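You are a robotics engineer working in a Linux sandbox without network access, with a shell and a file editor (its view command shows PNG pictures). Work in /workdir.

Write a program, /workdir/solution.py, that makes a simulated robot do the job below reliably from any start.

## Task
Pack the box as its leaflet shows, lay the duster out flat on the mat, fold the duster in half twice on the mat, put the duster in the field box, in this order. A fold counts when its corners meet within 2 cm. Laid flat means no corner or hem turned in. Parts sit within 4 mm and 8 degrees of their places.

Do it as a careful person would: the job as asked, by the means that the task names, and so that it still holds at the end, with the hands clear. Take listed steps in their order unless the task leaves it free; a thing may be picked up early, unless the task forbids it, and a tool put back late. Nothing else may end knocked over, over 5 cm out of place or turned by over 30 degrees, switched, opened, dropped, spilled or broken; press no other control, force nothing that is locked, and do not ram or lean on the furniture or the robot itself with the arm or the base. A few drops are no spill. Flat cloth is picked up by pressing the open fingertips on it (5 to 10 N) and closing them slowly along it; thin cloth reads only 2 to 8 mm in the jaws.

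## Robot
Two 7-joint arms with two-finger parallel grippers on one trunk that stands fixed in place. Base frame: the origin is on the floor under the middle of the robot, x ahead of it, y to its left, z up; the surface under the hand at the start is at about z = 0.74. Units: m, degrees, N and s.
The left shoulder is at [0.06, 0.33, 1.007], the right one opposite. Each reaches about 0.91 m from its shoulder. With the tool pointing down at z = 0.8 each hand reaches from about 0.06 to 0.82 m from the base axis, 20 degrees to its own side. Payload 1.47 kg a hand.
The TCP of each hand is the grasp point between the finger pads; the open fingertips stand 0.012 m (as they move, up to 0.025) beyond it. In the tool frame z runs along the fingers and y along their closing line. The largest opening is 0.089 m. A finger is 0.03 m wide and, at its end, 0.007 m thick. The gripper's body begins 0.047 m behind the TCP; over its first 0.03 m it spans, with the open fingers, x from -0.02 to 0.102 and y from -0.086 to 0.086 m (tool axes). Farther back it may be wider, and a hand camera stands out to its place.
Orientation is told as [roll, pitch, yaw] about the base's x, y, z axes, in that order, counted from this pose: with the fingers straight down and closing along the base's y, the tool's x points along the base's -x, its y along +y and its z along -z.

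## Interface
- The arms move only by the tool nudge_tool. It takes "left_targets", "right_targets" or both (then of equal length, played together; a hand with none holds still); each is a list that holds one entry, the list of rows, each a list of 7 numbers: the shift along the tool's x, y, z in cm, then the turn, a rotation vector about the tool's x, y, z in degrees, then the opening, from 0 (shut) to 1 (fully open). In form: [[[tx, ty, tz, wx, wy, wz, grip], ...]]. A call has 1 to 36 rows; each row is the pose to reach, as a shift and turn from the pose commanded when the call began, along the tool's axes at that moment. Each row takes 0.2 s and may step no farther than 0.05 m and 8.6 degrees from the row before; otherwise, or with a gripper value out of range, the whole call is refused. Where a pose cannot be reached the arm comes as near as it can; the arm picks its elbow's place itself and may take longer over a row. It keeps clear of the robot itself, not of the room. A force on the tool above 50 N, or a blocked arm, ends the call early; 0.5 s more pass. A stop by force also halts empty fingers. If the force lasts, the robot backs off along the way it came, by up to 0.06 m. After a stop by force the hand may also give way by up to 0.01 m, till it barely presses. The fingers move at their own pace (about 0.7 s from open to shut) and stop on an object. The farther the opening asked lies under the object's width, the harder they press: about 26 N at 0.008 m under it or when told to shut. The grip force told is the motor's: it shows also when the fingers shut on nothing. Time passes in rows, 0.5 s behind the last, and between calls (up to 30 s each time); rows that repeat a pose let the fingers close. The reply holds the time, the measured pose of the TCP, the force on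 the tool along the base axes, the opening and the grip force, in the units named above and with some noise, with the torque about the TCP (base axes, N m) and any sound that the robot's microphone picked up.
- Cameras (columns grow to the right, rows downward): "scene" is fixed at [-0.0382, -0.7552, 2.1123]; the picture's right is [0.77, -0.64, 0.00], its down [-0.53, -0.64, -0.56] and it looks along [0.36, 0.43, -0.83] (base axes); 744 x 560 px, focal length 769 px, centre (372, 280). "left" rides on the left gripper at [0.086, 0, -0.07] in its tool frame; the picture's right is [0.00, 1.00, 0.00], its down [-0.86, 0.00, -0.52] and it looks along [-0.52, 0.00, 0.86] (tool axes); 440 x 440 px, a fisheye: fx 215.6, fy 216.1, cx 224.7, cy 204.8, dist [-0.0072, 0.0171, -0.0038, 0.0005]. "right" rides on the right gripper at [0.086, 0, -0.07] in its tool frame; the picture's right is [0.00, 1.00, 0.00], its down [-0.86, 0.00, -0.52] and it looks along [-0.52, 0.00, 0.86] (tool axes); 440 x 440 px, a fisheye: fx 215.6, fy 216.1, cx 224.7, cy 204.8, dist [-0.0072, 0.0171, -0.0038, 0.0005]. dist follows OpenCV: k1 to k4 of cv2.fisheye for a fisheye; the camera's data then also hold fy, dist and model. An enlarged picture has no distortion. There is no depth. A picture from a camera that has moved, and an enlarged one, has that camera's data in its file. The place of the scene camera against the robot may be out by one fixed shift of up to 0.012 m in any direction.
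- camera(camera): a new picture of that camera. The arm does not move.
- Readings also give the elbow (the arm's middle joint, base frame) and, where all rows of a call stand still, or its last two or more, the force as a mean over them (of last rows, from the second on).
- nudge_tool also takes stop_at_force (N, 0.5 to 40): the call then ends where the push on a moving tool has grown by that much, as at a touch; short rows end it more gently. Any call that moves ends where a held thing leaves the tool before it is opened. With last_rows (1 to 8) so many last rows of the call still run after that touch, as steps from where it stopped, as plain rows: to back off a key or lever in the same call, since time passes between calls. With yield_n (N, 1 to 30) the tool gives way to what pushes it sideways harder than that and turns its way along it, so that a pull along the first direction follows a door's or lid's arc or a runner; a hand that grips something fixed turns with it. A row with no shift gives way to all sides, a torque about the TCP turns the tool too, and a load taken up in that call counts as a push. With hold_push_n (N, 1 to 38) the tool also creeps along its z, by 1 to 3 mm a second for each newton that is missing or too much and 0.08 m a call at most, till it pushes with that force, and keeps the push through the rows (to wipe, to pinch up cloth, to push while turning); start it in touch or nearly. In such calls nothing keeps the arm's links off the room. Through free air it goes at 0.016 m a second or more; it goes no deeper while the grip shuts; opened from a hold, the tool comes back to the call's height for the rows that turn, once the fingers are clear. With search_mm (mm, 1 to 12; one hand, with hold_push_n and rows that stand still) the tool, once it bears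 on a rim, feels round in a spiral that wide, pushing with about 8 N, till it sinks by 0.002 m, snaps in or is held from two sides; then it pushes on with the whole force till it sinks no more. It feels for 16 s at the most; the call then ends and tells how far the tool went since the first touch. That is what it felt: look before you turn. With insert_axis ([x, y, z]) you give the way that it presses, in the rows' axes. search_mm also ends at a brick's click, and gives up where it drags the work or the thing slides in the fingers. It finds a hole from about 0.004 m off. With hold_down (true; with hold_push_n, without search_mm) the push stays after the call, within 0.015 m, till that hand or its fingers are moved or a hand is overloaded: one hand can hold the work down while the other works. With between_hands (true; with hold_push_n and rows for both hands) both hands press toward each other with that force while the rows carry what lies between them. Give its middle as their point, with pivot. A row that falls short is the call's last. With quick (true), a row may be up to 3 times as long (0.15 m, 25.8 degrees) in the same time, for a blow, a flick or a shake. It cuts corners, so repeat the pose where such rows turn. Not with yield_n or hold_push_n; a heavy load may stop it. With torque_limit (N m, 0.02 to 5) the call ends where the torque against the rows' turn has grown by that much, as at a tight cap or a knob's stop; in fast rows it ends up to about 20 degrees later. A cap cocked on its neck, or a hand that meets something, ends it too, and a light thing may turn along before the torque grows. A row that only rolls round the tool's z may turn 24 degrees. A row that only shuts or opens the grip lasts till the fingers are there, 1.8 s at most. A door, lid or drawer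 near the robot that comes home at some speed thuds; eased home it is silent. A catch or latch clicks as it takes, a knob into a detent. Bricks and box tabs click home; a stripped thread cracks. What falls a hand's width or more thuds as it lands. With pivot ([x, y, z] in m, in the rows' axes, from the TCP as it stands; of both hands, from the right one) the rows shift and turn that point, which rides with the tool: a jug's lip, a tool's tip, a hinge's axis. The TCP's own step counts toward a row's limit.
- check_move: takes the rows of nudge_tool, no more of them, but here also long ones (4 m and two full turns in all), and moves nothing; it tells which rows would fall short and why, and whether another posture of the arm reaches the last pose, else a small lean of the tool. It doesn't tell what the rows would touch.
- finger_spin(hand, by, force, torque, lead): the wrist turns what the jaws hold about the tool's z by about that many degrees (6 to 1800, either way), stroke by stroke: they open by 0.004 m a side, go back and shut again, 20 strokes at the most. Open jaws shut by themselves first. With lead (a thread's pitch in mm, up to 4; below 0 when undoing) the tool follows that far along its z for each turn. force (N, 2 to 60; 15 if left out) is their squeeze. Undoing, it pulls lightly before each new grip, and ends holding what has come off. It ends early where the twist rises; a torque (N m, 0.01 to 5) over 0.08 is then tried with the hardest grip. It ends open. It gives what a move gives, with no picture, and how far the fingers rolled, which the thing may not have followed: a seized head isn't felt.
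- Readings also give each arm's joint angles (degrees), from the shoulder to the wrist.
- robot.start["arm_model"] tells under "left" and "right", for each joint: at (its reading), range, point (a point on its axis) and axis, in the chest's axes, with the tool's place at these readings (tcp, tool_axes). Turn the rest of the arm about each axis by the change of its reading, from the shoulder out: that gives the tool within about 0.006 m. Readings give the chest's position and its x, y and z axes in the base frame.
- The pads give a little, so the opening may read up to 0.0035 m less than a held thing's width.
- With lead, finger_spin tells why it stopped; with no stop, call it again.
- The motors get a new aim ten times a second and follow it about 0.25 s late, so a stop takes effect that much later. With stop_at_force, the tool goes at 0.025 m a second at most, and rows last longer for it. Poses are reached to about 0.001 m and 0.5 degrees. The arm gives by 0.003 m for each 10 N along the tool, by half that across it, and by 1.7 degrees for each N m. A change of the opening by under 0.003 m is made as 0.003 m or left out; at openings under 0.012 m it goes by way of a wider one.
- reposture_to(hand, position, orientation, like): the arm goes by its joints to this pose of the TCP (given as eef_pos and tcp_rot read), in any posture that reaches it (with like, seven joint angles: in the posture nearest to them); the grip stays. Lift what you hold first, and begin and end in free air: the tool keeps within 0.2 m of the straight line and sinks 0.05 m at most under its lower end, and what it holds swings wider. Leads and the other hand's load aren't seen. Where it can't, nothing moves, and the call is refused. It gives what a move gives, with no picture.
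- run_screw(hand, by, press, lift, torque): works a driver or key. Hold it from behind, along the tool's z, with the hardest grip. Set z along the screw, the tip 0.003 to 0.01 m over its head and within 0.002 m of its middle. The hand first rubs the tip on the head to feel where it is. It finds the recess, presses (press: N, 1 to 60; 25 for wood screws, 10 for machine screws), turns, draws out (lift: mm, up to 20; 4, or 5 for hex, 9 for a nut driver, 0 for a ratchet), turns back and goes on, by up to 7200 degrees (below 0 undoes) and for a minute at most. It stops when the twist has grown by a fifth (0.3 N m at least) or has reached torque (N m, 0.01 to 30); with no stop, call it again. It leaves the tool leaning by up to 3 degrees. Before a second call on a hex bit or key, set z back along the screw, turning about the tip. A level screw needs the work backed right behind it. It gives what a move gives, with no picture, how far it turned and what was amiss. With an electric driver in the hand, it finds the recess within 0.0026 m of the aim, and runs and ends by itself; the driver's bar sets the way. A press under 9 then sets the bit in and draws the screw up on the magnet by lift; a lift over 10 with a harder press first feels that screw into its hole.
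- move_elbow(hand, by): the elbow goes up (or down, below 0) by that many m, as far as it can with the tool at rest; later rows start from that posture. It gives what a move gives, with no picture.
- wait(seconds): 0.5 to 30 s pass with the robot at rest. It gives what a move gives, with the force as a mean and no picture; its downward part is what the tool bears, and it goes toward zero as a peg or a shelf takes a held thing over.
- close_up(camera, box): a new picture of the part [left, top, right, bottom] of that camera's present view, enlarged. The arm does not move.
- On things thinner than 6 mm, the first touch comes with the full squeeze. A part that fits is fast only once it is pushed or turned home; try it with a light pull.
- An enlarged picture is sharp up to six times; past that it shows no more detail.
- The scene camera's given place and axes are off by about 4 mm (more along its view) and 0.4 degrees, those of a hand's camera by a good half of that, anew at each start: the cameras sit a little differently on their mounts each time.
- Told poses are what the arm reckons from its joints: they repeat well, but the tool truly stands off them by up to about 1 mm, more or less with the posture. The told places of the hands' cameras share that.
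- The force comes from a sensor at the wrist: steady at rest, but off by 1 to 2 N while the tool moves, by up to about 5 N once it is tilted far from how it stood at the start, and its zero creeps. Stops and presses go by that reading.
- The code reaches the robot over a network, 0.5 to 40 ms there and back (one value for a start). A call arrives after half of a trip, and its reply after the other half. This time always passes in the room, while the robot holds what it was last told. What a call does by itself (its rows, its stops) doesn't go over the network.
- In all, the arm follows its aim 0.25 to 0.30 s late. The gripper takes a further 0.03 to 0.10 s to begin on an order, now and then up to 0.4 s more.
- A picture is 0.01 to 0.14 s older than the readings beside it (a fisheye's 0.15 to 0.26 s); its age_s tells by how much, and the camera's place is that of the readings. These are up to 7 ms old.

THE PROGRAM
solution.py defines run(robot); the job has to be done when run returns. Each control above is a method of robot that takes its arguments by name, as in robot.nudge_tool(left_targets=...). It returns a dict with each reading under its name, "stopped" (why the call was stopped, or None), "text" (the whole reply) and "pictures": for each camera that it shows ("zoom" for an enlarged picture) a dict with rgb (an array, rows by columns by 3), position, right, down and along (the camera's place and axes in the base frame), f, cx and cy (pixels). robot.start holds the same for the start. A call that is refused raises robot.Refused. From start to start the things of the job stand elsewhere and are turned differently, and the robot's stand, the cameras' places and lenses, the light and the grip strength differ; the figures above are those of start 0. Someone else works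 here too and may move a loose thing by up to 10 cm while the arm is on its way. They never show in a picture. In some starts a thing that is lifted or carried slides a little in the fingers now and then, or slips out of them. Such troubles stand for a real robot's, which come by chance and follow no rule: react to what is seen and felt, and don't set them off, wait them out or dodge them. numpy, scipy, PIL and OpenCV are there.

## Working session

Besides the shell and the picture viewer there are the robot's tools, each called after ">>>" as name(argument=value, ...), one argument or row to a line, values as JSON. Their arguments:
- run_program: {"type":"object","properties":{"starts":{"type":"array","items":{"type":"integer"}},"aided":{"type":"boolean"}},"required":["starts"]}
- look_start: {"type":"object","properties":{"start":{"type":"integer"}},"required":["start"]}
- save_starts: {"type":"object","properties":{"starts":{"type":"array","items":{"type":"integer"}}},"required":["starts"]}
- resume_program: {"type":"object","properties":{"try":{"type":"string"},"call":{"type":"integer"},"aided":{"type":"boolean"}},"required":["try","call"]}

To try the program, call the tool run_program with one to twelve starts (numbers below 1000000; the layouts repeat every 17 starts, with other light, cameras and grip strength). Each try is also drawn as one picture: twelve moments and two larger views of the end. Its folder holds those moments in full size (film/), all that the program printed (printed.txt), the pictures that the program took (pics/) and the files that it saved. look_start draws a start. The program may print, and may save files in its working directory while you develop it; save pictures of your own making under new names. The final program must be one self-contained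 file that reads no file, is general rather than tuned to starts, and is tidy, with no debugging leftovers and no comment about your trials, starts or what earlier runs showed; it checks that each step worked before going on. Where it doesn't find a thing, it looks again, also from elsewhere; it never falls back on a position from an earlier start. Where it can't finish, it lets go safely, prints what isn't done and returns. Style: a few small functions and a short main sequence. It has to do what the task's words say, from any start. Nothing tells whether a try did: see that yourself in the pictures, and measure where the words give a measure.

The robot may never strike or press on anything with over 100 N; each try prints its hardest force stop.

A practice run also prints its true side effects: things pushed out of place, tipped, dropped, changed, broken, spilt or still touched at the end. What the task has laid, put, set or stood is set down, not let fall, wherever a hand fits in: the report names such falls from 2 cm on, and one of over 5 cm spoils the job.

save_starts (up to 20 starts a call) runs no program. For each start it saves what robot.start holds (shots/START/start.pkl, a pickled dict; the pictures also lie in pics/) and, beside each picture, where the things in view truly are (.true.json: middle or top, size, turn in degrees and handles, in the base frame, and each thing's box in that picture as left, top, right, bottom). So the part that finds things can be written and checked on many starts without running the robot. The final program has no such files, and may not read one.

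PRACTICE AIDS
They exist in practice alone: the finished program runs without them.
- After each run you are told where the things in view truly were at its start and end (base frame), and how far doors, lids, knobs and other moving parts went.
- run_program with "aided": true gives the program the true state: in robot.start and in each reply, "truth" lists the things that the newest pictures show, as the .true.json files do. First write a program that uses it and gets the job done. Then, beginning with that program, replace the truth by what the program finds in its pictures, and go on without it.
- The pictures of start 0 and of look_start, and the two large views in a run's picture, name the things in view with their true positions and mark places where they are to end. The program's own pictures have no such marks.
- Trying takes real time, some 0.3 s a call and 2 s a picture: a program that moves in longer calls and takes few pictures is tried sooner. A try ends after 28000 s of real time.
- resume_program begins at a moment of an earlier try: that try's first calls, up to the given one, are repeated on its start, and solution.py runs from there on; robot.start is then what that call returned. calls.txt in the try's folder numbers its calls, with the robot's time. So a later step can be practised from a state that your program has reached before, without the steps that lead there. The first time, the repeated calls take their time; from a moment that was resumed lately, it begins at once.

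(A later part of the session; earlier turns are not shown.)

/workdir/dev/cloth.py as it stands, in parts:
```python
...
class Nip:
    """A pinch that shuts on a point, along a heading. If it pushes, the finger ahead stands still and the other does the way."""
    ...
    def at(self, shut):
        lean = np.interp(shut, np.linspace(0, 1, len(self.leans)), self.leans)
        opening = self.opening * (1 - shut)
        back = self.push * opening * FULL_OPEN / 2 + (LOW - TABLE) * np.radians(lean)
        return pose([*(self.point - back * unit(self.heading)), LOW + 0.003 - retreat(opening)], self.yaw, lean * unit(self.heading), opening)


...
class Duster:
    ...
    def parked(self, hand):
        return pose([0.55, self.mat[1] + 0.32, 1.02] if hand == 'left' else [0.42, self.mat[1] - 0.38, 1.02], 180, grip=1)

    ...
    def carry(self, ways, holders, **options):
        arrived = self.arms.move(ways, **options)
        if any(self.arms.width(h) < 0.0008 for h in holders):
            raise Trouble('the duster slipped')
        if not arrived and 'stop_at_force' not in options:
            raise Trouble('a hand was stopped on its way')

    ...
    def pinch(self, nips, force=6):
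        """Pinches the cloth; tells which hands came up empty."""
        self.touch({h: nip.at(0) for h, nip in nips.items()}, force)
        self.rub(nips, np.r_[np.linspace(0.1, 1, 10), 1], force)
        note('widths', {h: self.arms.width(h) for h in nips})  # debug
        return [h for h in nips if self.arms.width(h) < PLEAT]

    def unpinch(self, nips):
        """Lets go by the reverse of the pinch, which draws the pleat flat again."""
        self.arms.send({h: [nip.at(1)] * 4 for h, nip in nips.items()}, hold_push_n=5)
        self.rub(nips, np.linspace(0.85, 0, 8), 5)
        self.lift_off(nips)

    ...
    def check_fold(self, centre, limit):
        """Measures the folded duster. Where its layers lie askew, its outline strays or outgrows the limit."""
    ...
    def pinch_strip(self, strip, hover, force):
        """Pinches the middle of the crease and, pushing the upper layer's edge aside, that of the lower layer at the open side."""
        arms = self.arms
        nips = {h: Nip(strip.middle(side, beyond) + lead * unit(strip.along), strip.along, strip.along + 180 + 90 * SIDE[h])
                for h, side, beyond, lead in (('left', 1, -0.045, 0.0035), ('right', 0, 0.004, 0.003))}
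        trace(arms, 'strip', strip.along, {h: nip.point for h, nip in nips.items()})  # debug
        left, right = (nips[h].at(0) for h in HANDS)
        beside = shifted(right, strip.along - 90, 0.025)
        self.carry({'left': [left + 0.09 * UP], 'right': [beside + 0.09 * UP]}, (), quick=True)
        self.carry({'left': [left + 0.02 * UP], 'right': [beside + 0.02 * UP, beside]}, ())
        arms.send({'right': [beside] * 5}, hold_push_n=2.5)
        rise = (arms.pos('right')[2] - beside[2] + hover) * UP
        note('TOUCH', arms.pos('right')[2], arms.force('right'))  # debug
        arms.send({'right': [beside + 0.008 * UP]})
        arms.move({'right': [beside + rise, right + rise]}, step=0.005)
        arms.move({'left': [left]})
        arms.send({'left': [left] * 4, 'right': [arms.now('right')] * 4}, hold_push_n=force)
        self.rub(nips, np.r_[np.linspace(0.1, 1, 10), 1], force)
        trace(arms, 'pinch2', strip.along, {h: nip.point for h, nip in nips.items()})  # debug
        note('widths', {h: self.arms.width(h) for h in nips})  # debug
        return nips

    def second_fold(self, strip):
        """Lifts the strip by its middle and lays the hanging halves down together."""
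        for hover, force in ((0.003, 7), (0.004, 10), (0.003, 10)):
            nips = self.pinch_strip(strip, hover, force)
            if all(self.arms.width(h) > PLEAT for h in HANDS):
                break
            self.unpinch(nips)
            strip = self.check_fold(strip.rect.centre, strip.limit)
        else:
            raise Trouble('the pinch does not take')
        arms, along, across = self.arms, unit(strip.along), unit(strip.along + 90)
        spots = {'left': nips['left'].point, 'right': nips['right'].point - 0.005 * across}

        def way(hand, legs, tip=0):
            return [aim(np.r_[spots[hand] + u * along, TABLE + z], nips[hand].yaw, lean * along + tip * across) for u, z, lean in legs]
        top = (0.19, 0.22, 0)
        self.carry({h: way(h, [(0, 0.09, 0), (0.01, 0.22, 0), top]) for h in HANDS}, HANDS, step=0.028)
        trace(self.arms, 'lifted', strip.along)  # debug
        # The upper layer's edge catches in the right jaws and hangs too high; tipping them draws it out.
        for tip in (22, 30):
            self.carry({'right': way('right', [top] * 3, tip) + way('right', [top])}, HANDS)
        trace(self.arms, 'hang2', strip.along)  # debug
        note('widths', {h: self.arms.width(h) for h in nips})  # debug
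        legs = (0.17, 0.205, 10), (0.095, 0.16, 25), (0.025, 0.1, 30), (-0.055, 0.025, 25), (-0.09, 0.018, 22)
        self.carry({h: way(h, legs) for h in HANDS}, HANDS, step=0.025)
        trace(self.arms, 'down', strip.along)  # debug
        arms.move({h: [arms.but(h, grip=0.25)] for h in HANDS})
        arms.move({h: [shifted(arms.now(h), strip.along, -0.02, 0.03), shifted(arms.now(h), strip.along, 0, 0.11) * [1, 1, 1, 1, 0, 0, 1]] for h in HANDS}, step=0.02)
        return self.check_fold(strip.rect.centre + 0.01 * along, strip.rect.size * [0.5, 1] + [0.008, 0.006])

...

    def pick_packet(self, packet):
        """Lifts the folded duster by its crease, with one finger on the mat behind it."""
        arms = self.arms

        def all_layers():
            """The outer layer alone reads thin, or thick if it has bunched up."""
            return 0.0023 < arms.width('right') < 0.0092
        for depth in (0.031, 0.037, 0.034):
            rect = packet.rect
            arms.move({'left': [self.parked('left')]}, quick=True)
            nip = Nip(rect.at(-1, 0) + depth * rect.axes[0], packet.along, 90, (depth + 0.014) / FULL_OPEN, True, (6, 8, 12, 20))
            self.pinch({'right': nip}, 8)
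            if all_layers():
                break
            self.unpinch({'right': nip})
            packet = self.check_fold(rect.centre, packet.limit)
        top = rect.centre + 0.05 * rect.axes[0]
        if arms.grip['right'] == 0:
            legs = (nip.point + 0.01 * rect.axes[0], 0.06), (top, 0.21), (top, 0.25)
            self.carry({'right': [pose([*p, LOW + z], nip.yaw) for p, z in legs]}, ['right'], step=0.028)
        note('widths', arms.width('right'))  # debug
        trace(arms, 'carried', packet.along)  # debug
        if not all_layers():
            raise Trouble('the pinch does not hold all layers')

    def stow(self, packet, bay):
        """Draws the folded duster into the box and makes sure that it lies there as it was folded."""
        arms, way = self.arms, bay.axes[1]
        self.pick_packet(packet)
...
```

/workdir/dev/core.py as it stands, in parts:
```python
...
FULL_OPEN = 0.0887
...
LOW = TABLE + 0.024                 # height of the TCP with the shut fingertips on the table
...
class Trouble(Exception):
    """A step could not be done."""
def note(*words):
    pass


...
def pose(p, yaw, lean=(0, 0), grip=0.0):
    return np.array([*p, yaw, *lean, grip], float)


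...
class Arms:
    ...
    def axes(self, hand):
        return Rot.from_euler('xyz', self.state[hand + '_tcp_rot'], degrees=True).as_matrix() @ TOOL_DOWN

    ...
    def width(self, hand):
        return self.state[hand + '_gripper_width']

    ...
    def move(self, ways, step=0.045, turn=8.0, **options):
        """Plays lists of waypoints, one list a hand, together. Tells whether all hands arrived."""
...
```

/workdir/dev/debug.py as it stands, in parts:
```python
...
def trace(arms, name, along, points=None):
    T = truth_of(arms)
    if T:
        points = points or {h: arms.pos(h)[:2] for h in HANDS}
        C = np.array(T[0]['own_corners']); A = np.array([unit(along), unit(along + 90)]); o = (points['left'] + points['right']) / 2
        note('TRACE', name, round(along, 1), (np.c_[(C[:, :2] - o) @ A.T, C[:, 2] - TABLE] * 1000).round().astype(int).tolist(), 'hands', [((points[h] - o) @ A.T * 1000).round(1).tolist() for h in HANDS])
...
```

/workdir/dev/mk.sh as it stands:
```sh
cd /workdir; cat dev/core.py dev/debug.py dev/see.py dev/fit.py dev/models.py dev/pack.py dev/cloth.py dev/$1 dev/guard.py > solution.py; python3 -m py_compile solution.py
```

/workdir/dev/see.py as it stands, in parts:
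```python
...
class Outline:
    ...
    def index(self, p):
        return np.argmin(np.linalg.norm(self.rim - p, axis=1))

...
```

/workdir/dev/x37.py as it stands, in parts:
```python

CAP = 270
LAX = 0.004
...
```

```bash
cd /workdir; grep -n -A22 "def stow" dev/cloth_089.py | head -50; for s in 089_start52 089_start60 092_start87 092_start88 092_start89 092_start86; do echo == $s; grep -B6 -A3 -E "^widths \{'right'" runs/$s/log.txt | tail -30 | grep -E "rows|widths|TRACE" | sed -E 's/left|l \[[^|]*\| //' | cut -c1-170 | tail -9; done; python3 dev/rel.py 089 | grep -A8 -E "start(52|60)"
```

```text
509:    def stow(self, packet, bay):
510-        """Lifts the folded duster by its crease, with one finger on the mat behind it, and draws it into the box."""
511-        arms, rect = self.arms, packet.rect
512-        arms.move({'left': [self.parked('left')]}, quick=True)
513-        nip = Nip(rect.at(-1, 0) + 0.03 * rect.axes[0], packet.along, 90, 0.5, True, (6, 8, 12, 20))
514-        if self.pinch({'right': nip}, 8):
515-            raise Trouble('the pinch does not take')
516-        top, way = rect.centre + 0.05 * rect.axes[0], bay.axes[1]
517-        self.carry({'right': [pose([*p, LOW + z], nip.yaw) for p, z in ((nip.point + 0.01 * rect.axes[0], 0.06), (top, 0.21), (top, 0.25))]}, ['right'], step=0.028)
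518-        note('widths', arms.width('right'))  # debug
519-        trace(arms, 'carried', packet.along)  # debug
520-        legs = (0.25, 0.22, 0), (0.12, 0.21, 0), (0.03, 0.175, 0), (-0.03, 0.12, 5), (-0.085, 0.02, 10)
521-        self.carry({'right': [pose([*(bay.at(-0.05, 0) + y * way), LOW + z], 180 + bay.angle, (lean, 0)) for y, z, lean in legs]}, ['right'], step=0.025)
522-        self.release(['right'])
523-        arms.move({'right': [arms.now('right') + 0.08 * UP]})
524-        seen = self.seen_in(bay)
525-        share = len(seen) * 0.002 ** 2 / DUSTER.prod()
526-        note('INBOX', round(share, 3), len(seen) and round(bay.outside(seen).max(), 4))  # debug
527-        meet(arms, 'stowed')  # debug
528-        if not 0.21 < share < 0.31 or bay.outside(seen).max() > 0.01:
529-            raise Trouble('the duster does not lie folded in the box')
530-
531-    def fetch(self, bay):
== 089_start52
  [1038s sim 294.1] 5 rows r [0.4201, -0.3566, 1.0197] [0.0, -0.3, -179.9] F [-0.1, 0.4, -0.2] w 0.0887 e [-0.0, -0.36, 1.3] q7 1
  [1040s sim 295.7] 5 rows r [0.3662, -0.0158, 0.8555] [-6.0, 0.2, 95.4] F [0.1, 0.5, -0.4] w 0.0441 e [0.1, -0.29, 1.3] q7 138
  [1043s sim 296.9] 3 rows r [0.3638, -0.0153, 0.7666] [-6.1, -0.1, 96.1] F [-1.2, -0.5, 5.7] w 0.0444 e [0.17, -0.27, 1.28] q7 151
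  [1047s sim 298.2] 4 rows r [0.364, -0.0152, 0.7665] [-5.9, -0.1, 96.2] F [-2.7, 0.5, 6.0] w 0.0447 e [0.17, -0.27, 1.28] q7 151
  [1062s sim 301.2] 11 rows r [0.3804, -0.0145, 0.7674] [-19.9, -0.1, 95.9] F [-4.4, 0.4, 7.0] w 0.0104 e [0.14, -0.24, 1.28] q7 176
widths {'right': 0.0104}
  [1078s sim 304.3] 12 rows r [0.5123, -0.0011, 1.0124] [-0.2, 0.4, 95.5] F [-0.1, 0.3, -1.0] w 0.0099 e [0.17, -0.25, 1.27] q7 121
widths 0.0099
TRACE carried 5.9 [[-35, -215, 47], [-28, -153, 1], [-32, -137, 1], [-2, -202, 67]] hands [[35.9, 168.8], [-35.9, -168.8]]
== 089_start60
  [1002s sim 272.1] 5 rows r [0.4194, -0.3582, 1.0197] [0.0, 0.1, 179.9] F [0.5, 0.1, -0.1] w 0.0884 e [-0.01, -0.34, 1.3] q7 -1
  [1005s sim 274.0] 5 rows r [0.3873, -0.0404, 0.8555] [-5.8, 0.2, 90.7] F [0.5, -0.1, 0.0] w 0.0448 e [0.1, -0.29, 1.3] q7 138
  [1007s sim 275.2] 3 rows r [0.3895, -0.0405, 0.7661] [-6.0, -0.2, 90.4] F [-0.2, 0.0, 2.9] w 0.0451 e [0.18, -0.29, 1.27] q7 156
  [1012s sim 276.6] 4 rows r [0.3886, -0.0406, 0.7656] [-5.9, -0.2, 90.4] F [-1.3, -0.6, 8.1] w 0.0455 e [0.18, -0.29, 1.27] q7 156
  [1025s sim 279.3] 11 rows r [0.4041, -0.0409, 0.7668] [-20.0, 0.2, 90.8] F [-2.7, 0.1, 6.5] w 0.0107 e [0.14, -0.24, 1.28] q7 176
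widths {'right': 0.0107}
  [1043s sim 282.3] 12 rows r [0.5389, -0.0409, 1.0124] [-0.1, 0.1, 90.1] F [0.6, 0.1, -0.9] w 0.0107 e [0.17, -0.26, 1.27] q7 121
widths 0.0107
TRACE carried 0.5 [[21, -222, 1], [14, -238, 65], [-41, -240, 55], [8, -136, 1]] hands [[7.3, 191.1], [-7.3, -191.1]]
== 092_start87
  [1319s sim 382.0] 5 rows r [0.42, -0.2569, 1.0198] [0.1, 0.0, -180.0] F [-0.1, 0.1, -0.6] w 0.0888 e [0.01, -0.37, 1.3] q7 17
  [1321s sim 383.7] 5 rows r [0.3717, -0.0033, 0.8558] [-6.2, -0.3, 99.5] F [-0.1, 0.5, -0.3] w 0.0475 e [0.11, -0.28, 1.3] q7 134
  [1322s sim 384.9] 3 rows r [0.3721, -0.0044, 0.766] [-5.7, 0.0, 99.5] F [-0.8, -1.1, 3.8] w 0.048 e [0.16, -0.24, 1.27] q7 140
  [1327s sim 386.3] 4 rows r [0.3721, -0.0044, 0.7661] [-6.1, 0.0, 99.5] F [-2.0, -3.0, 8.3] w 0.0484 e [0.16, -0.25, 1.27] q7 141
  [1338s sim 389.1] 11 rows r [0.3876, -0.0006, 0.7673] [-20.0, 0.1, 99.4] F [-4.6, -0.7, 7.2] w 0.0108 e [0.14, -0.23, 1.27] q7 171
widths {'right': 0.0108}
  [1345s sim 390.4] 4 rows r [0.3904, -0.002, 0.7674] [-20.1, 0.1, 99.3] F [-2.7, -0.9, 4.1] w 0.0108 e [0.14, -0.23, 1.27] q7 171
  [1355s sim 392.6] 8 rows r [0.3748, -0.0028, 0.7636] [-6.6, -0.1, 99.3] F [2.2, -0.5, 5.4] w 0.0492 e [0.16, -0.24, 1.27] q7 141
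  [1359s sim 393.6] 2 rows r [0.3725, -0.0038, 0.8497] [-6.3, -0.1, 99.4] F [0.1, -0.3, -0.1] w 0.048 e [0.11, -0.28, 1.3] q7 134
== 092_start88
  [1266s sim 340.5] 5 rows r [0.4198, -0.3542, 1.0191] [-0.1, 0.1, -179.8] F [0.2, -0.1, -0.4] w 0.0888 e [-0.01, -0.37, 1.3] q7 3
  [1267s sim 342.3] 5 rows r [0.3768, -0.0064, 0.8553] [-5.7, 0.0, 102.6] F [-0.2, -0.1, -0.4] w 0.048 e [0.11, -0.28, 1.3] q7 130
  [1269s sim 343.5] 3 rows r [0.3774, -0.0062, 0.7656] [-6.2, -0.1, 102.8] F [-0.2, -0.2, 1.2] w 0.048 e [0.17, -0.25, 1.27] q7 140
  [1271s sim 344.8] 4 rows r [0.3777, -0.0061, 0.7653] [-5.8, 0.0, 102.7] F [-0.8, -0.4, 6.1] w 0.0484 e [0.17, -0.25, 1.27] q7 139
  [1282s sim 347.6] 11 rows r [0.393, -0.0027, 0.7666] [-20.0, -0.1, 102.9] F [-4.4, -1.2, 7.5] w 0.0104 e [0.15, -0.24, 1.27] q7 170
widths {'right': 0.0104}
  [1288s sim 348.9] 4 rows r [0.3963, -0.0036, 0.7666] [-20.3, 0.2, 102.9] F [-1.6, -1.6, 3.5] w 0.0104 e [0.16, -0.24, 1.27] q7 170
  [1297s sim 351.1] 8 rows r [0.3787, -0.0056, 0.7631] [-6.2, -0.2, 102.7] F [2.4, 0.1, 4.0] w 0.0492 e [0.17, -0.25, 1.27] q7 139
  [1301s sim 352.2] 2 rows r [0.3768, -0.0062, 0.8504] [-5.9, -0.1, 102.7] F [0.1, 0.0, -0.5] w 0.0484 e [0.11, -0.28, 1.3] q7 130
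== 092_start89
  [1228s sim 348.9] 5 rows r [0.4201, -0.3539, 1.0205] [0.5, 0.1, 179.9] F [-0.2, -0.3, -0.1] w 0.0889 e [-0.01, -0.36, 1.3] q7 2
  [1229s sim 350.4] 5 rows r [0.3721, -0.0123, 0.8568] [-6.0, 0.0, 98.8] F [0.3, 0.0, -0.3] w 0.0455 e [0.11, -0.29, 1.3] q7 134
  [1231s sim 351.6] 3 rows r [0.3728, -0.0122, 0.766] [-5.9, -0.1, 99.5] F [0.3, -1.3, 3.3] w 0.0455 e [0.18, -0.27, 1.27] q7 146
  [1235s sim 352.9] 4 rows r [0.372, -0.0124, 0.7654] [-5.7, 0.0, 99.2] F [-1.3, -2.2, 7.9] w 0.0463 e [0.18, -0.27, 1.27] q7 146
  [1249s sim 355.6] 11 rows r [0.3884, -0.0106, 0.7669] [-20.3, -0.3, 98.8] F [-2.7, -0.3, 5.6] w 0.0083 e [0.15, -0.24, 1.28] q7 176
widths {'right': 0.0083}
  [1266s sim 358.6] 12 rows r [0.519, 0.0114, 1.0123] [0.0, 0.2, 99.1] F [-0.1, -0.3, -1.1] w 0.0047 e [0.18, -0.25, 1.27] q7 120
widths 0.0047
TRACE carried 9.0 [[-34, -232, 50], [-27, -226, 59], [-58, -234, 59], [-38, -229, 57]] hands [[41.4, 162.7], [-41.4, -162.7]]
== 092_start86
  [1103s sim 277.9] 5 rows r [0.4204, -0.3567, 1.0192] [-0.1, -0.1, 180.0] F [-0.6, -0.2, -0.3] w 0.0887 e [-0.0, -0.39, 1.29] q7 6
  [1105s sim 279.4] 5 rows r [0.3651, -0.011, 0.854] [-6.0, 0.6, 101.4] F [-0.6, -0.1, 0.2] w 0.0449 e [0.1, -0.29, 1.3] q7 132
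  [1108s sim 280.6] 3 rows r [0.3665, -0.0092, 0.7663] [-6.0, -0.1, 101.6] F [-0.9, -0.7, 3.9] w 0.0449 e [0.16, -0.25, 1.28] q7 139
  [1115s sim 281.9] 4 rows r [0.3649, -0.0097, 0.7655] [-5.9, -0.1, 101.6] F [-2.2, -0.7, 7.5] w 0.0456 e [0.16, -0.25, 1.28] q7 139
  [1129s sim 284.7] 11 rows r [0.3807, -0.0078, 0.7661] [-20.1, -0.2, 101.4] F [-5.2, -1.3, 7.3] w 0.0054 e [0.14, -0.24, 1.28] q7 172
widths {'right': 0.0054}
  [1146s sim 287.6] 12 rows r [0.5149, 0.0192, 1.0113] [0.1, 0.0, 101.2] F [-0.8, -0.1, -0.4] w 0.0051 e [0.18, -0.25, 1.27] q7 118
widths 0.0051
TRACE carried 11.5 [[-42, -221, 45], [-37, -221, 53], [-61, -223, 53], [-45, -220, 50]] hands [[49.5, 154.9], [-49.5, -154.9]]
089_start52
    VARIANT 2.5
    strip  BO-BI [-2, -1, 3] TO-TI [-7, 1, 8] [0, 1, 2, 3]
    lifted       BO [-30, -10, 32]   TI [9, 13, 25]      TO [24, 8, 37]      BIz 22 xy 57 3d 57
    hang2        BO [-3, 9, 24]      TI [12, 15, 26]     TO [42, 30, 29]     BIz 25 xy 52 3d 52
    down         BO [-7, 12, 1]      TI [2, 15, 8]       TO [3, 27, 18]      BIz  1 xy 27 3d 32
    fold         BO [-5, 12, 1]      TI [5, 14, 8]       TO [5, 25, 18]      BIz  1 xy 25 3d 31
    NUDGE 0 [ -3.5 -22.9]
    nudged       BO [-3, 14, 1]      TI [6, 15, 10]      TO [6, 26, 22]      BIz  1 xy 27 3d 34
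--
089_start60
    VARIANT 4
    strip  BO-BI [6, -8, 3] TO-TI [6, 31, 5] [2, 3, 0, 1]
    lifted       BO [-23, -6, 22]    TI [-5, -32, 33]    TO [26, 7, 24]      BIz 10 xy 51 3d 51
    hang2        BO [-24, -5, 27]    TI [-8, -30, 40]    TO [26, 12, 26]     BIz 13 xy 54 3d 56
    down         BO [-20, -15, 1]    TI [-24, -39, 1]    TO [-9, 7, 9]       BIz  3 xy 48 3d 49
    fold         BO [-22, -13, 1]    TI [-28, -36, 1]    TO [-9, 9, 9]       BIz  3 xy 49 3d 49
    NUDGE 0 [  5.1 -42.7]
    nudged       BO [-23, -10, 1]    TI [-34, -31, 1]    TO [-8, 8, 9]       BIz  2 xy 47 3d 48
```

```bash
cd /workdir; cp dev/cloth.py dev/cloth_092.py; python3 - <<'E'
p='dev/cloth.py'; s=open(p).read()
s=s.replace("('left', 1, -0.045, 0.0035)","('left', 1, -0.045, 0.0025)")
s=s.replace("legs = (0.17, 0.205, 10), (0.095, 0.16, 25), (0.025, 0.1, 30), (-0.055, 0.025, 25), (-0.09, 0.018, 22)",
"legs = (0.175, 0.198, 5), (0.165, 0.186, 10), (0.095, 0.172, 25), (0.025, 0.105, 30), (-0.055, 0.025, 25), (-0.09, 0.018, 22)")
a=s.index("    def pick_packet"); b=s.index("    def stow(")
s=s[:a]+'''    def pick_packet(self, packet):
        """Lifts the folded duster by its crease, with one finger on the mat behind it."""
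        arms, depth = self.arms, 0.029

        def misfit():
            """+1 where the jaws hold the outer layer alone, -1 where a bunch of cloth props them open, else 0."""
            return (arms.width('right') < 0.0023) - (arms.width('right') > 0.0092)
        for change in (0.005, 0.003, 0.002, 0):
            rect = packet.rect
            arms.move({'left': [self.parked('left')]}, quick=True)
            nip = Nip(rect.at(-1, 0) + depth * rect.axes[0], packet.along, 90, (depth + 0.014) / FULL_OPEN, True, (6, 8, 12, 20))
            self.pinch({'right': nip}, 8)
            if not misfit():
                break
            depth += change * misfit()
            self.unpinch({'right': nip})
            packet = self.check_fold(rect.centre, packet.limit)
        else:
            raise Trouble('the pinch does not take')
        top = rect.centre + 0.05 * rect.axes[0]
        legs = (nip.point + 0.01 * rect.axes[0], 0.06), (top, 0.21), (top, 0.25)
        self.carry({'right': [pose([*p, LOW + z], nip.yaw) for p, z in legs]}, ['right'], step=0.028)
        note('widths', arms.width('right'))  # debug
        trace(arms, 'carried', packet.along)  # debug
        if misfit():
            raise Trouble('the pinch does not hold all layers')

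'''+s[b:]
s=s.replace("return (arms.width('right') < 0.0023) - (arms.width('right') > 0.0092)","return int(arms.width('right') < 0.0023) - int(arms.width('right') > 0.0092)")
open(p,'w').write(s)
E
sed -n 272,297p dev/cloth.py; grep -E "REPORT|HOLD|TROUBLE|THIRD" runs/092_start79/log.txt | cut -c1-150;  for s in 78 81 82 83 84 85 86 87 88 89 90; do grep -E "REPORT" runs/092_start$s/log.txt | awk '{printf "%s:%s(%s) ", $2,$3,$6}'; echo; done
```

```text
        length = self.hang_length(holder)
        note('hang', length)  # debug
        a = [0.46, top[1], min(top[2], LOW + length + 0.03)]
        b = [0.46, self.mat[1] + (0.25 if s > 0 else -0.23), max(LOW + length - 0.15, 0.8)]
        view = self.viewpoint(picker, np.array([0.46, self.mat[1] - 0.14 * s]), 1.04)
        self.carry({holder: [reaching(holder, a, 180), reaching(holder, b, 180 + 90 * s * (length < 0.3))], picker: [watch, view]}, [holder], step=0.035)

        def find(_):
            arms.aim_camera({picker: view})
            o = self.look(picker, [0.46, self.mat[1] + 0.02 * s], (0.17, 0.19))
            end = o.rim[np.argmax(np.linalg.norm(o.rim - b[:2], axis=1) * (s * (o.rim[:, 1] - b[1]) < 0))]
            tip = next((t for t in o.tips() if dist(t[0], end) < 0.02), (end, bearing(b[:2] - end)))
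            show('trail', draw(o, [tip[0]]))  # debug
            return tip[0], tip[1], 180
        self.take([picker], find)
        return length

    def third_corner(self):
        """With the cloth laid out double along its diagonal, the free corner of its upper layer."""
        held = self.arms.pos('left')[:2]
        self.arms.aim_camera({'right': self.viewpoint('right', np.array([0.45, self.y - 0.07]), 1.12)})
        o = self.look('right', [0.45, self.y], (0.22, 0.27))
        tips = [t for t in o.tips() if t[0][0] > held[0] + 0.1 and 0.22 < dist(t[0], held) < 0.43][:2]
        show('W', draw(o, [t[0] for t in tips]))  # debug
        if not tips:
            raise Trouble('no third corner shows')
REPORT None 8 s share 0.177 off 125 bias -42 gaps [327, 171, 214, 6] true [337, 162, 216, -4] 0.19 0.805
THIRD 0.349 []
REPORT unfurled 108 s share 0.739 off 106 bias 20 gaps [28, 16, 110, 65] true [28, 13, 117, 74] 0.74 0.769
HOLD 0.026 ({'left': 83.6888726163724, 'right': 83.6888726163724}, 0.38, 1)
REPORT redrawn 142 s share 0.958 off 18 bias 22 gaps [8, 26, 20, 12] true [-1, 17, 11, -2] 0.95 0.754
REPORT ironed 165 s share 0.996 off 8 bias 11 gaps [1, 5, 12, 4] true [2, -2, 8, 1] 1.0 0.753
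HOLD 0.014 ({'left': -1.8610611930371022, 'right': -1.8610611930371022}, 0.38, 1)
REPORT redrawn 192 s share 0.991 off 16 bias 25 gaps [2, 22, 13, 4] true [-2, 12, 10, -1] 1.0 0.75
REPORT ironed 213 s share 1.003 off 8 bias 12 gaps [1, 6, 12, 3] true [0, 2, 8, 1] 1.0 0.754
HOLD 0.008 ({'left': -91.74541572029688, 'right': 88.25458427970312}, 0.38, -1)
REPORT redrawn 244 s share 1.01 off 6 bias -9 gaps [9, 2, 6, 9] true [3, -5, -4, 2] 0.99 0.753
HOLD 0.025 ({'left': -90.53072397738202, 'right': 89.46927602261798}, 0.38, -1)
REPORT redrawn 277 s share 1.005 off 19 bias 24 gaps [7, 5, 27, 2] true [-5, 3, 22, 1] 0.99 0.754
TROUBLE the duster does not lie flat
TROUBLE the duster does not lie flat
None:8(0.186) unfurled:130(0.922) redrawn:158(0.979) ironed:177(1.01) redrawn:205(1.025) ironed:217(1.018) 
None:9(0.193) unfurled:123(0.903) redrawn:152(0.979) ironed:172(1.013) None:234(0.472) unfurled:384(0.824) 
None:13(0.195) failed:64(0.398) unfurled:147(0.762) redrawn:178(0.998) ironed:192(1.005) 
None:8(0.169) unfurled:152(0.887) redrawn:179(1.005) ironed:201(1.015) 
None:8(0.184) unfurled:130(0.782) redrawn:161(1.033) ironed:172(1.036) None:242(0.506) failed:362(0.252) 
None:8(0.199) unfurled:135(0.811) redrawn:176(0.921) redrawn:204(0.982) ironed:226(0.995) 
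None:8(0.184) unfurled:144(0.999) ironed:158(1.035) 
None:9(0.187) failed:83(0.283) unfurled:209(0.944) ironed:235(0.994) 
None:8(0.197) unfurled:109(0.796) redrawn:158(0.991) ironed:181(1.006) 
None:9(0.169) unfurled:129(0.844) redrawn:157(0.977) ironed:180(1.006) redrawn:209(0.977) ironed:233(1.016) 
None:9(0.181) unfurled:99(0.944) ironed:124(0.99) redrawn:151(1.008) ironed:173(1.008) misplaced:184(1.011) redrawn:212(1.017) ironed:222(1.015) 
```

```bash
cd /workdir; sed -i 's/^CAP = 270/CAP = 280/' dev/x37.py; sh dev/mk.sh x37.py
```

```text
(no output)
```

>>> run_program(
  starts=[91,92,93,94,95,96,98,99,100,101,103,104],
  aided=true,
)

```text
start 91: the program ran to its end; ended at 400 s after 231 calls; force stops 0; side effects: none; picture: runs/093_start91/film.png
truly, at the start (base frame, m): flight pack middle [0.563, -0.31, 0.795], turned 49.0 degrees; flight pack middle [0.556, -0.393, 0.795], turned 65.0 degrees; glue bottle middle [0.686, -0.542, 0.791], turned -160.0 degrees; propeller tube middle [0.649, -0.461, 0.807], turned 117.0 degrees; cell checker middle [0.677, -0.316, 0.778], turned -128.0 degrees; duster middle [0.652, 0.01, 0.763], its own corners [[0.598, 0.089, 0.741], [0.559, 0.022, 0.747], [0.758, -0.084, 0.763], [0.623, 0.066, 0.781]], 18% lying open; mat top [0.482, 0.024, 0.74], turned -90.0 degrees; field box top [0.343, -0.421, 0.746], turned -90.0 degrees; charging chart middle [0.243, -0.764, 0.873], turned 0.0 degrees; field box middle [0.375, -0.421, 0.763], turned -90.0 degrees
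truly, at the end (base frame, m): flight pack middle [0.563, -0.31, 0.795], turned 49.0 degrees; flight pack middle [0.556, -0.393, 0.795], turned 65.0 degrees; glue bottle middle [0.686, -0.542, 0.791], turned -160.0 degrees; propeller tube middle [0.649, -0.461, 0.807], turned 117.0 degrees; cell checker middle [0.677, -0.316, 0.778], turned -128.0 degrees; duster middle [0.346, -0.422, 0.751], its own corners [[0.41, -0.31, 0.755], [0.416, -0.328, 0.758], [0.425, -0.329, 0.747], [0.406, -0.309, 0.752]], 27% lying open; mat top [0.482, 0.024, 0.74], turned -90.0 degrees; field box top [0.343, -0.421, 0.746], turned -90.0 degrees; field box middle [0.375, -0.421, 0.763], turned -90.0 degrees; folded teal t-shirt middle [0.378, 0.461, 0.771], turned -89.0 degrees; folded teal t-shirt middle [0.376, 0.453, 0.75], turned -91.0 degrees; charging chart middle [0.243, -0.764, 0.873], turned 0.0 degrees

start 92: the program ran to its end; ended at 294 s after 158 calls; force stops 0; side effects: none; picture: runs/093_start92/film.png
truly, at the start (base frame, m): flight pack middle [0.472, -0.585, 0.795], turned -90.0 degrees; flight pack middle [0.597, -0.318, 0.795], turned 163.0 degrees; glue bottle middle [0.671, -0.346, 0.791], turned 14.0 degrees; propeller tube middle [0.554, -0.459, 0.807], turned 107.0 degrees; cell checker middle [0.665, -0.404, 0.778], turned 81.0 degrees; duster middle [0.58, 0.056, 0.76], its own corners [[0.527, 0.15, 0.741], [0.481, 0.082, 0.748], [0.683, -0.082, 0.741], [0.571, 0.127, 0.747]], 20% lying open; mat top [0.482, 0.024, 0.74], turned -90.0 degrees; field box top [0.344, -0.421, 0.746], turned -90.0 degrees; field box middle [0.375, -0.421, 0.763], turned -90.0 degrees; field box leaflet middle [0.859, -0.324, 0.873],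 turned -84.0 degrees
truly, at the end (base frame, m): flight pack middle [0.472, -0.585, 0.795], turned -90.0 degrees; flight pack middle [0.597, -0.318, 0.795], turned 163.0 degrees; glue bottle middle [0.671, -0.346, 0.791], turned 14.0 degrees; propeller tube middle [0.554, -0.459, 0.807], turned 107.0 degrees; cell checker middle [0.665, -0.404, 0.778], turned 81.0 degrees; duster middle [0.457, 0.014, 0.757], its own corners [[0.51, 0.054, 0.741], [0.494, -0.025, 0.741], [0.492, 0.007, 0.741], [0.515, 0.004, 0.75]], 16% lying open; mat top [0.482, 0.024, 0.74], turned -90.0 degrees; field box top [0.344, -0.421, 0.746], turned -90.0 degrees; field box middle [0.375, -0.421, 0.763], turned -90.0 degrees; folded teal t-shirt middle [0.378, 0.461, 0.771], turned -89.0 degrees; folded teal t-shirt middle [0.376, 0.453, 0.75], turned -91.0 degrees

start 93: the program ran to its end; ended at 327 s after 194 calls; force stops 0; side effects: ch chart was pushed out of place; picture: runs/093_start93/film.png
truly, at the start (base frame, m): flight pack middle [0.686, -0.327, 0.795], turned -131.0 degrees; flight pack middle [0.547, -0.287, 0.795], turned 8.0 degrees; glue bottle middle [0.567, -0.233, 0.791], turned 123.0 degrees; propeller tube middle [0.64, -0.191, 0.807], turned -92.0 degrees; cell checker middle [0.679, -0.441, 0.778], turned 87.0 degrees; duster middle [0.673, 0.103, 0.763], its own corners [[0.62, 0.199, 0.741], [0.57, 0.119, 0.751], [0.777, 0.001, 0.741], [0.668, 0.119, 0.791]], 17% lying open; mat top [0.482, 0.124, 0.74], turned -90.0 degrees; field box top [0.343, -0.321, 0.746], turned -90.0 degrees; charging chart middle [0.243, -0.665, 0.873], turned 0.0 degrees; field box middle [0.375, -0.321, 0.763], turned -90.0 degrees
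truly, at the end (base frame, m): flight pack middle [0.686, -0.327, 0.795], turned -131.0 degrees; flight pack middle [0.547, -0.287, 0.795], turned 8.0 degrees; glue bottle middle [0.567, -0.233, 0.791], turned 123.0 degrees; propeller tube middle [0.64, -0.191, 0.807], turned -92.0 degrees; cell checker middle [0.679, -0.441, 0.778], turned 87.0 degrees; duster middle [0.346, -0.322, 0.75], its own corners [[0.417, -0.213, 0.752], [0.414, -0.228, 0.756], [0.418, -0.228, 0.747], [0.412, -0.213, 0.751]], 26% lying open; mat top [0.482, 0.124, 0.74], turned -90.0 degrees; field box top [0.344, -0.319, 0.746], turned -89.0 degrees; field box middle [0.375, -0.319, 0.763], turned -89.0 degrees; folded teal t-shirt middle [0.378, 0.561, 0.771], turned -89.0 degrees; folded teal t-shirt middle [0.376, 0.553, 0.75], turned -91.0 degrees; charging chart middle [0.333, -0.635, 0.874], turned 25.0 degrees

start 94: the program ran to its end; ended at 284 s after 145 calls; force stops 0; side effects: none; picture: runs/093_start94/film.png
truly, at the start (base frame, m): flight pack middle [0.635, -0.551, 0.795], turned 59.0 degrees; flight pack middle [0.504, -0.59, 0.795], turned -6.0 degrees; glue bottle middle [0.565, -0.504, 0.791], turned -115.0 degrees; propeller tube middle [0.555, -0.348, 0.807], turned 18.0 degrees; cell checker middle [0.601, -0.406, 0.778], turned 90.0 degrees; duster middle [0.575, 0.004, 0.76], its own corners [[0.536, 0.104, 0.741], [0.478, 0.043, 0.741], [0.647, -0.127, 0.741], [0.701, 0.019, 0.741]], 22% lying open; mat top [0.482, 0.024, 0.74], turned -90.0 degrees; field box top [0.343, -0.421, 0.746], turned -90.0 degrees; field box middle [0.375, -0.421, 0.763], turned -90.0 degrees; field box leaflet middle [0.848, -0.335, 0.873],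 turned -97.0 degrees; charging chart middle [0.243, -0.764, 0.873], turned 0.0 degrees
truly, at the end (base frame, m): flight pack middle [0.635, -0.551, 0.795], turned 59.0 degrees; flight pack middle [0.504, -0.59, 0.795], turned -6.0 degrees; glue bottle middle [0.565, -0.504, 0.791], turned -115.0 degrees; propeller tube middle [0.555, -0.348, 0.807], turned 18.0 degrees; cell checker middle [0.601, -0.406, 0.778], turned 90.0 degrees; duster middle [0.481, 0.04, 0.742], its own corners [[0.681, 0.19, 0.744], [0.658, -0.096, 0.757], [0.268, -0.113, 0.741], [0.287, 0.198, 0.753]], 97% lying open; mat top [0.482, 0.024, 0.74], turned -90.0 degrees; field box top [0.343, -0.421, 0.746], turned -90.0 degrees; field box middle [0.375, -0.421, 0.763], turned -90.0 degrees; folded teal t-shirt middle [0.378, 0.461, 0.771], turned -89.0 degrees; folded teal t-shirt middle [0.376, 0.453, 0.75], turned -91.0 degrees

start 95: the program ran to its end; ended at 286 s after 153 calls; force stops 0; side effects: none; picture: runs/093_start95/film.png
truly, at the start (base frame, m): flight pack middle [0.562, -0.365, 0.795], turned 36.0 degrees; flight pack middle [0.653, -0.39, 0.795], turned -30.0 degrees; glue bottle middle [0.546, -0.492, 0.791], turned 172.0 degrees; propeller tube middle [0.584, -0.287, 0.807], turned -164.0 degrees; cell checker middle [0.676, -0.285, 0.778], turned 1.0 degrees; duster middle [0.607, 0.083, 0.761], its own corners [[0.535, 0.173, 0.741], [0.513, 0.097, 0.752], [0.699, -0.016, 0.741], [0.605, 0.16, 0.762]], 20% lying open; mat top [0.482, 0.074, 0.74], turned -90.0 degrees; field box top [0.343, -0.371, 0.746], turned -90.0 degrees; charging chart middle [0.243, -0.714, 0.873], turned 0.0 degrees; field box middle [0.375, -0.371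, 0.763], turned -90.0 degrees
truly, at the end (base frame, m): flight pack middle [0.562, -0.365, 0.795], turned 36.0 degrees; flight pack middle [0.653, -0.39, 0.795], turned -30.0 degrees; glue bottle middle [0.546, -0.492, 0.791], turned 172.0 degrees; propeller tube middle [0.584, -0.287, 0.807], turned -164.0 degrees; cell checker middle [0.676, -0.285, 0.778], turned 1.0 degrees; duster middle [0.44, 0.074, 0.742], its own corners [[0.598, -0.127, 0.752], [0.312, -0.111, 0.755], [0.28, 0.264, 0.757], [0.557, 0.249, 0.744]], 95% lying open; mat top [0.482, 0.074, 0.74], turned -90.0 degrees; field box top [0.343, -0.371, 0.746], turned -90.0 degrees; field box middle [0.375, -0.371, 0.763], turned -90.0 degrees; folded teal t-shirt middle [0.378, 0.511, 0.771], turned -89.0 degrees; folded teal t-shirt middle [0.376, 0.503, 0.75], turned -91.0 degrees

start 96: the program ran to its end; ended at 352 s after 206 calls; force stops 0; side effects: none; picture: runs/093_start96/film.png
truly, at the start (base frame, m): flight pack middle [0.565, -0.413, 0.795], turned 140.0 degrees; flight pack middle [0.63, -0.5, 0.795], turned -115.0 degrees; glue bottle middle [0.603, -0.306, 0.791], turned 177.0 degrees; propeller tube middle [0.642, -0.443, 0.807], turned 72.0 degrees; cell checker middle [0.551, -0.535, 0.778], turned -132.0 degrees; duster middle [0.612, 0.044, 0.761], its own corners [[0.545, 0.13, 0.741], [0.513, 0.06, 0.741], [0.718, -0.068, 0.751], [0.62, 0.104, 0.741]], 19% lying open; mat top [0.482, 0.024, 0.74], turned -90.0 degrees; field box top [0.343, -0.421, 0.746], turned -90.0 degrees; charging chart middle [0.243, -0.764, 0.873], turned 0.0 degrees; field box middle [0.375, -0.421, 0.763], turned -90.0 degrees
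truly, at the end (base frame, m): flight pack middle [0.565, -0.413, 0.795], turned 140.0 degrees; flight pack middle [0.63, -0.5, 0.795], turned -115.0 degrees; glue bottle middle [0.603, -0.306, 0.791], turned 177.0 degrees; propeller tube middle [0.642, -0.443, 0.807], turned 72.0 degrees; cell checker middle [0.551, -0.535, 0.778], turned -132.0 degrees; duster middle [0.347, -0.426, 0.75], its own corners [[0.417, -0.321, 0.757], [0.417, -0.342, 0.764], [0.424, -0.328, 0.755], [0.421, -0.324, 0.757]], 25% lying open; mat top [0.482, 0.024, 0.74], turned -90.0 degrees; field box top [0.343, -0.421, 0.746], turned -90.0 degrees; field box middle [0.375, -0.421, 0.763], turned -90.0 degrees; folded teal t-shirt middle [0.378, 0.461, 0.771], turned -89.0 degrees; folded teal t-shirt middle [0.376, 0.453, 0.75], turned -91.0 degrees; charging chart middle [0.243, -0.764, 0.873], turned 0.0 degrees; carton of wheels middle [0.937, 0.31, 1.236], turned -88.0 degrees

start 98: the program ran to its end; ended at 293 s after 152 calls; force stops 0; side effects: none; picture: runs/093_start98/film.png
truly, at the start (base frame, m): flight pack middle [0.549, -0.445, 0.795], turned -122.0 degrees; flight pack middle [0.637, -0.526, 0.795], turned -45.0 degrees; glue bottle middle [0.576, -0.574, 0.791], turned 91.0 degrees; propeller tube middle [0.627, -0.343, 0.807], turned 84.0 degrees; cell checker middle [0.632, -0.464, 0.778], turned -45.0 degrees; duster middle [0.625, 0.031, 0.759], its own corners [[0.564, 0.107, 0.741], [0.533, 0.048, 0.741], [0.745, -0.055, 0.741], [0.608, 0.099, 0.741]], 20% lying open; mat top [0.482, 0.024, 0.74], turned -90.0 degrees; field box top [0.343, -0.421, 0.746], turned -90.0 degrees; charging chart middle [0.243, -0.764, 0.873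], turned 0.0 degrees; field box middle [0.375, -0.421, 0.763], turned -90.0 degrees
truly, at the end (base frame, m): flight pack middle [0.549, -0.445, 0.795], turned -122.0 degrees; flight pack middle [0.637, -0.526, 0.795], turned -45.0 degrees; glue bottle middle [0.576, -0.574, 0.791], turned 91.0 degrees; propeller tube middle [0.627, -0.343, 0.807], turned 84.0 degrees; cell checker middle [0.632, -0.464, 0.778], turned -45.0 degrees; duster middle [0.514, 0.028, 0.742], its own corners [[0.664, -0.16, 0.762], [0.382, -0.16, 0.741], [0.356, 0.236, 0.741], [0.662, 0.217, 0.747]], 95% lying open; mat top [0.482, 0.024, 0.74], turned -90.0 degrees; field box top [0.343, -0.421, 0.746], turned -90.0 degrees; field box middle [0.375, -0.421, 0.763], turned -90.0 degrees; folded teal t-shirt middle [0.378, 0.461, 0.771], turned -89.0 degrees; folded teal t-shirt middle [0.376, 0.453, 0.75], turned -91.0 degrees

start 99: the program ran to its end; ended at 349 s after 200 calls; force stops 0; side effects: none; picture: runs/093_start99/film.png
truly, at the start (base frame, m): flight pack middle [0.612, -0.393, 0.795], turned 9.0 degrees; flight pack middle [0.591, -0.238, 0.795], turned 98.0 degrees; glue bottle middle [0.561, -0.406, 0.791], turned 103.0 degrees; propeller tube middle [0.614, -0.47, 0.807], turned 176.0 degrees; cell checker middle [0.616, -0.285, 0.778], turned -98.0 degrees; duster middle [0.607, 0.072, 0.762], its own corners [[0.548, 0.163, 0.741], [0.511, 0.102, 0.744], [0.703, -0.046, 0.742], [0.595, 0.109, 0.802]], 21% lying open; mat top [0.482, 0.074, 0.74], turned -90.0 degrees; field box top [0.343, -0.371, 0.746], turned -90.0 degrees; field box middle [0.375, -0.371, 0.763], turned -90.0 degrees; folded teal t-shirt middle [0.378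, 0.511, 0.771], turned -89.0 degrees; folded teal t-shirt middle [0.376, 0.503, 0.75], turned -91.0 degrees
truly, at the end (base frame, m): flight pack middle [0.612, -0.393, 0.795], turned 9.0 degrees; flight pack middle [0.591, -0.238, 0.795], turned 98.0 degrees; glue bottle middle [0.561, -0.406, 0.791], turned 103.0 degrees; propeller tube middle [0.614, -0.47, 0.807], turned 176.0 degrees; cell checker middle [0.616, -0.285, 0.778], turned -98.0 degrees; duster middle [0.468, 0.024, 0.757], its own corners [[0.403, 0.086, 0.741], [0.401, 0.062, 0.741], [0.411, 0.03, 0.745], [0.435, -0.032, 0.772]], 15% lying open; mat top [0.482, 0.074, 0.74], turned -90.0 degrees; field box top [0.343, -0.371, 0.746], turned -90.0 degrees; field box middle [0.375, -0.371, 0.763], turned -90.0 degrees; folded teal t-shirt middle [0.378, 0.511, 0.771], turned -89.0 degrees; folded teal t-shirt middle [0.376, 0.503, 0.75], turned -91.0 degrees

start 100: the program ran to its end; ended at 376 s after 205 calls; force stops 0; side effects: none; picture: runs/093_start100/film.png
truly, at the start (base frame, m): flight pack middle [0.558, -0.376, 0.795], turned 163.0 degrees; flight pack middle [0.67, -0.433, 0.795], turned 2.0 degrees; glue bottle middle [0.695, -0.307, 0.791], turned 88.0 degrees; propeller tube middle [0.64, -0.329, 0.807], turned -62.0 degrees; cell checker middle [0.545, -0.591, 0.778], turned 18.0 degrees; duster middle [0.614, 0.017, 0.761], its own corners [[0.553, 0.106, 0.741], [0.524, 0.035, 0.745], [0.737, -0.085, 0.741], [0.591, 0.059, 0.781]], 18% lying open; mat top [0.482, 0.024, 0.74], turned -90.0 degrees; field box top [0.343, -0.421, 0.746], turned -90.0 degrees; field box middle [0.375, -0.421, 0.763], turned -90.0 degrees; field box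 leaflet middle [0.869, -0.304, 0.873], turned -87.0 degrees; folded teal t-shirt middle [0.378, 0.461, 0.771], turned -89.0 degrees
truly, at the end (base frame, m): flight pack middle [0.558, -0.376, 0.795], turned 163.0 degrees; flight pack middle [0.67, -0.433, 0.795], turned 2.0 degrees; glue bottle middle [0.695, -0.307, 0.791], turned 88.0 degrees; propeller tube middle [0.64, -0.329, 0.807], turned -62.0 degrees; cell checker middle [0.545, -0.591, 0.778], turned 18.0 degrees; duster middle [0.42, 0.043, 0.745], its own corners [[0.264, -0.14, 0.752], [0.562, -0.148, 0.75], [0.51, 0.216, 0.746], [0.296, 0.218, 0.752]], 81% lying open; mat top [0.482, 0.024, 0.74], turned -90.0 degrees; field box top [0.343, -0.421, 0.746], turned -90.0 degrees; field box middle [0.375, -0.421, 0.763], turned -90.0 degrees; folded teal t-shirt middle [0.378, 0.461, 0.771], turned -89.0 degrees; folded teal t-shirt middle [0.376, 0.453, 0.75], turned -91.0 degrees

start 101: the program ran to its end; ended at 310 s after 183 calls; force stops 0; side effects: none; picture: runs/093_start101/film.png
truly, at the start (base frame, m): flight pack middle [0.552, -0.423, 0.795], turned -77.0 degrees; flight pack middle [0.62, -0.469, 0.795], turned 43.0 degrees; glue bottle middle [0.633, -0.526, 0.791], turned 77.0 degrees; propeller tube middle [0.649, -0.312, 0.807], turned 134.0 degrees; cell checker middle [0.557, -0.354, 0.778], turned -84.0 degrees; duster middle [0.622, 0.074, 0.762], its own corners [[0.565, 0.154, 0.741], [0.529, 0.102, 0.741], [0.732, -0.02, 0.745], [0.603, 0.13, 0.754]], 18% lying open; mat top [0.482, 0.024, 0.74], turned -90.0 degrees; field box top [0.344, -0.421, 0.746], turned -90.0 degrees; charging chart middle [0.243, -0.764, 0.873], turned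 0.0 degrees; field box middle [0.375, -0.421, 0.763], turned -90.0 degrees
truly, at the end (base frame, m): flight pack middle [0.552, -0.423, 0.795], turned -77.0 degrees; flight pack middle [0.62, -0.469, 0.795], turned 43.0 degrees; glue bottle middle [0.633, -0.526, 0.791], turned 77.0 degrees; propeller tube middle [0.649, -0.312, 0.807], turned 134.0 degrees; cell checker middle [0.557, -0.354, 0.778], turned -84.0 degrees; duster middle [0.456, 0.01, 0.744], its own corners [[0.563, -0.034, 0.741], [0.57, -0.027, 0.741], [0.577, -0.048, 0.741], [0.563, -0.051, 0.742]], 27% lying open; mat top [0.482, 0.024, 0.74], turned -90.0 degrees; field box top [0.344, -0.421, 0.746], turned -90.0 degrees; field box middle [0.375, -0.421, 0.763], turned -90.0 degrees; folded teal t-shirt middle [0.378, 0.461, 0.771], turned -89.0 degrees; folded teal t-shirt middle [0.376, 0.453, 0.75], turned -91.0 degrees

start 103: the program ran to its end; ended at 405 s after 233 calls; force stops 0; side effects: none; picture: runs/093_start103/film.png
truly, at the start (base frame, m): flight pack middle [0.572, -0.334, 0.795], turned -120.0 degrees; flight pack middle [0.675, -0.358, 0.795], turned 35.0 degrees; glue bottle middle [0.562, -0.432, 0.791], turned 102.0 degrees; propeller tube middle [0.646, -0.458, 0.807], turned 151.0 degrees; cell checker middle [0.619, -0.533, 0.778], turned 120.0 degrees; duster middle [0.592, 0.066, 0.761], its own corners [[0.542, 0.159, 0.741], [0.497, 0.099, 0.747], [0.696, -0.058, 0.741], [0.589, 0.12, 0.749]], 20% lying open; mat top [0.482, 0.024, 0.74], turned -90.0 degrees; field box top [0.343, -0.421, 0.746], turned -90.0 degrees; charging chart middle [0.243, -0.764, 0.873], turned 0.0 degrees; field box middle [0.375, -0.421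, 0.763], turned -90.0 degrees; folded teal t-shirt middle [0.378, 0.461, 0.771], turned -89.0 degrees; folded teal t-shirt middle [0.376, 0.453, 0.75], turned -91.0 degrees
truly, at the end (base frame, m): flight pack middle [0.572, -0.334, 0.795], turned -120.0 degrees; flight pack middle [0.675, -0.358, 0.795], turned 35.0 degrees; glue bottle middle [0.562, -0.432, 0.791], turned 102.0 degrees; propeller tube middle [0.646, -0.458, 0.807], turned 151.0 degrees; cell checker middle [0.619, -0.533, 0.778], turned 120.0 degrees; duster middle [0.372, 0.063, 0.747], its own corners [[0.278, -0.16, 0.749], [0.549, -0.044, 0.75], [0.38, 0.22, 0.748], [0.426, 0.2, 0.766]], 54% lying open; mat top [0.482, 0.024, 0.74], turned -90.0 degrees; field box top [0.343, -0.421, 0.746], turned -90.0 degrees; field box middle [0.375, -0.421, 0.763], turned -90.0 degrees; folded teal t-shirt middle [0.378, 0.461, 0.771], turned -89.0 degrees; folded teal t-shirt middle [0.376, 0.453, 0.75], turned -91.0 degrees; field box leaflet middle [0.831, -0.359, 0.873], turned -97.0 degrees

start 104: the program ran to its end; ended at 314 s after 171 calls; force stops 0; side effects: none; picture: runs/093_start104/film.png
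truly, at the start (base frame, m): flight pack middle [0.556, -0.217, 0.795], turned -31.0 degrees; flight pack middle [0.603, -0.375, 0.795], turned -69.0 degrees; glue bottle middle [0.565, -0.317, 0.791], turned 136.0 degrees; propeller tube middle [0.665, -0.21, 0.807], turned 82.0 degrees; cell checker middle [0.558, -0.449, 0.778], turned 124.0 degrees; duster middle [0.619, 0.193, 0.762], its own corners [[0.566, 0.287, 0.741], [0.531, 0.225, 0.753], [0.707, 0.058, 0.744], [0.609, 0.256, 0.763]], 20% lying open; mat top [0.482, 0.124, 0.74], turned -90.0 degrees; field box top [0.343, -0.321, 0.746], turned -90.0 degrees; charging chart middle [0.243, -0.664, 0.873], turned 0.0 degrees; field box middle [0.375, -0.321, 0.763], turned -90.0 degrees
truly, at the end (base frame, m): flight pack middle [0.556, -0.217, 0.795], turned -31.0 degrees; flight pack middle [0.603, -0.375, 0.795], turned -69.0 degrees; glue bottle middle [0.565, -0.317, 0.791], turned 136.0 degrees; propeller tube middle [0.665, -0.21, 0.807], turned 82.0 degrees; cell checker middle [0.558, -0.449, 0.778], turned 124.0 degrees; duster middle [0.398, 0.08, 0.753], its own corners [[0.41, 0.11, 0.774], [0.489, 0.125, 0.741], [0.339, -0.046, 0.741], [0.433, 0.058, 0.741]], 24% lying open; mat top [0.482, 0.124, 0.74], turned -90.0 degrees; field box top [0.343, -0.321, 0.746], turned -90.0 degrees; field box middle [0.375, -0.321, 0.763], turned -90.0 degrees; folded teal t-shirt middle [0.378, 0.561, 0.771], turned -89.0 degrees; folded teal t-shirt middle [0.376, 0.553, 0.75], turned -91.0 degrees
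```

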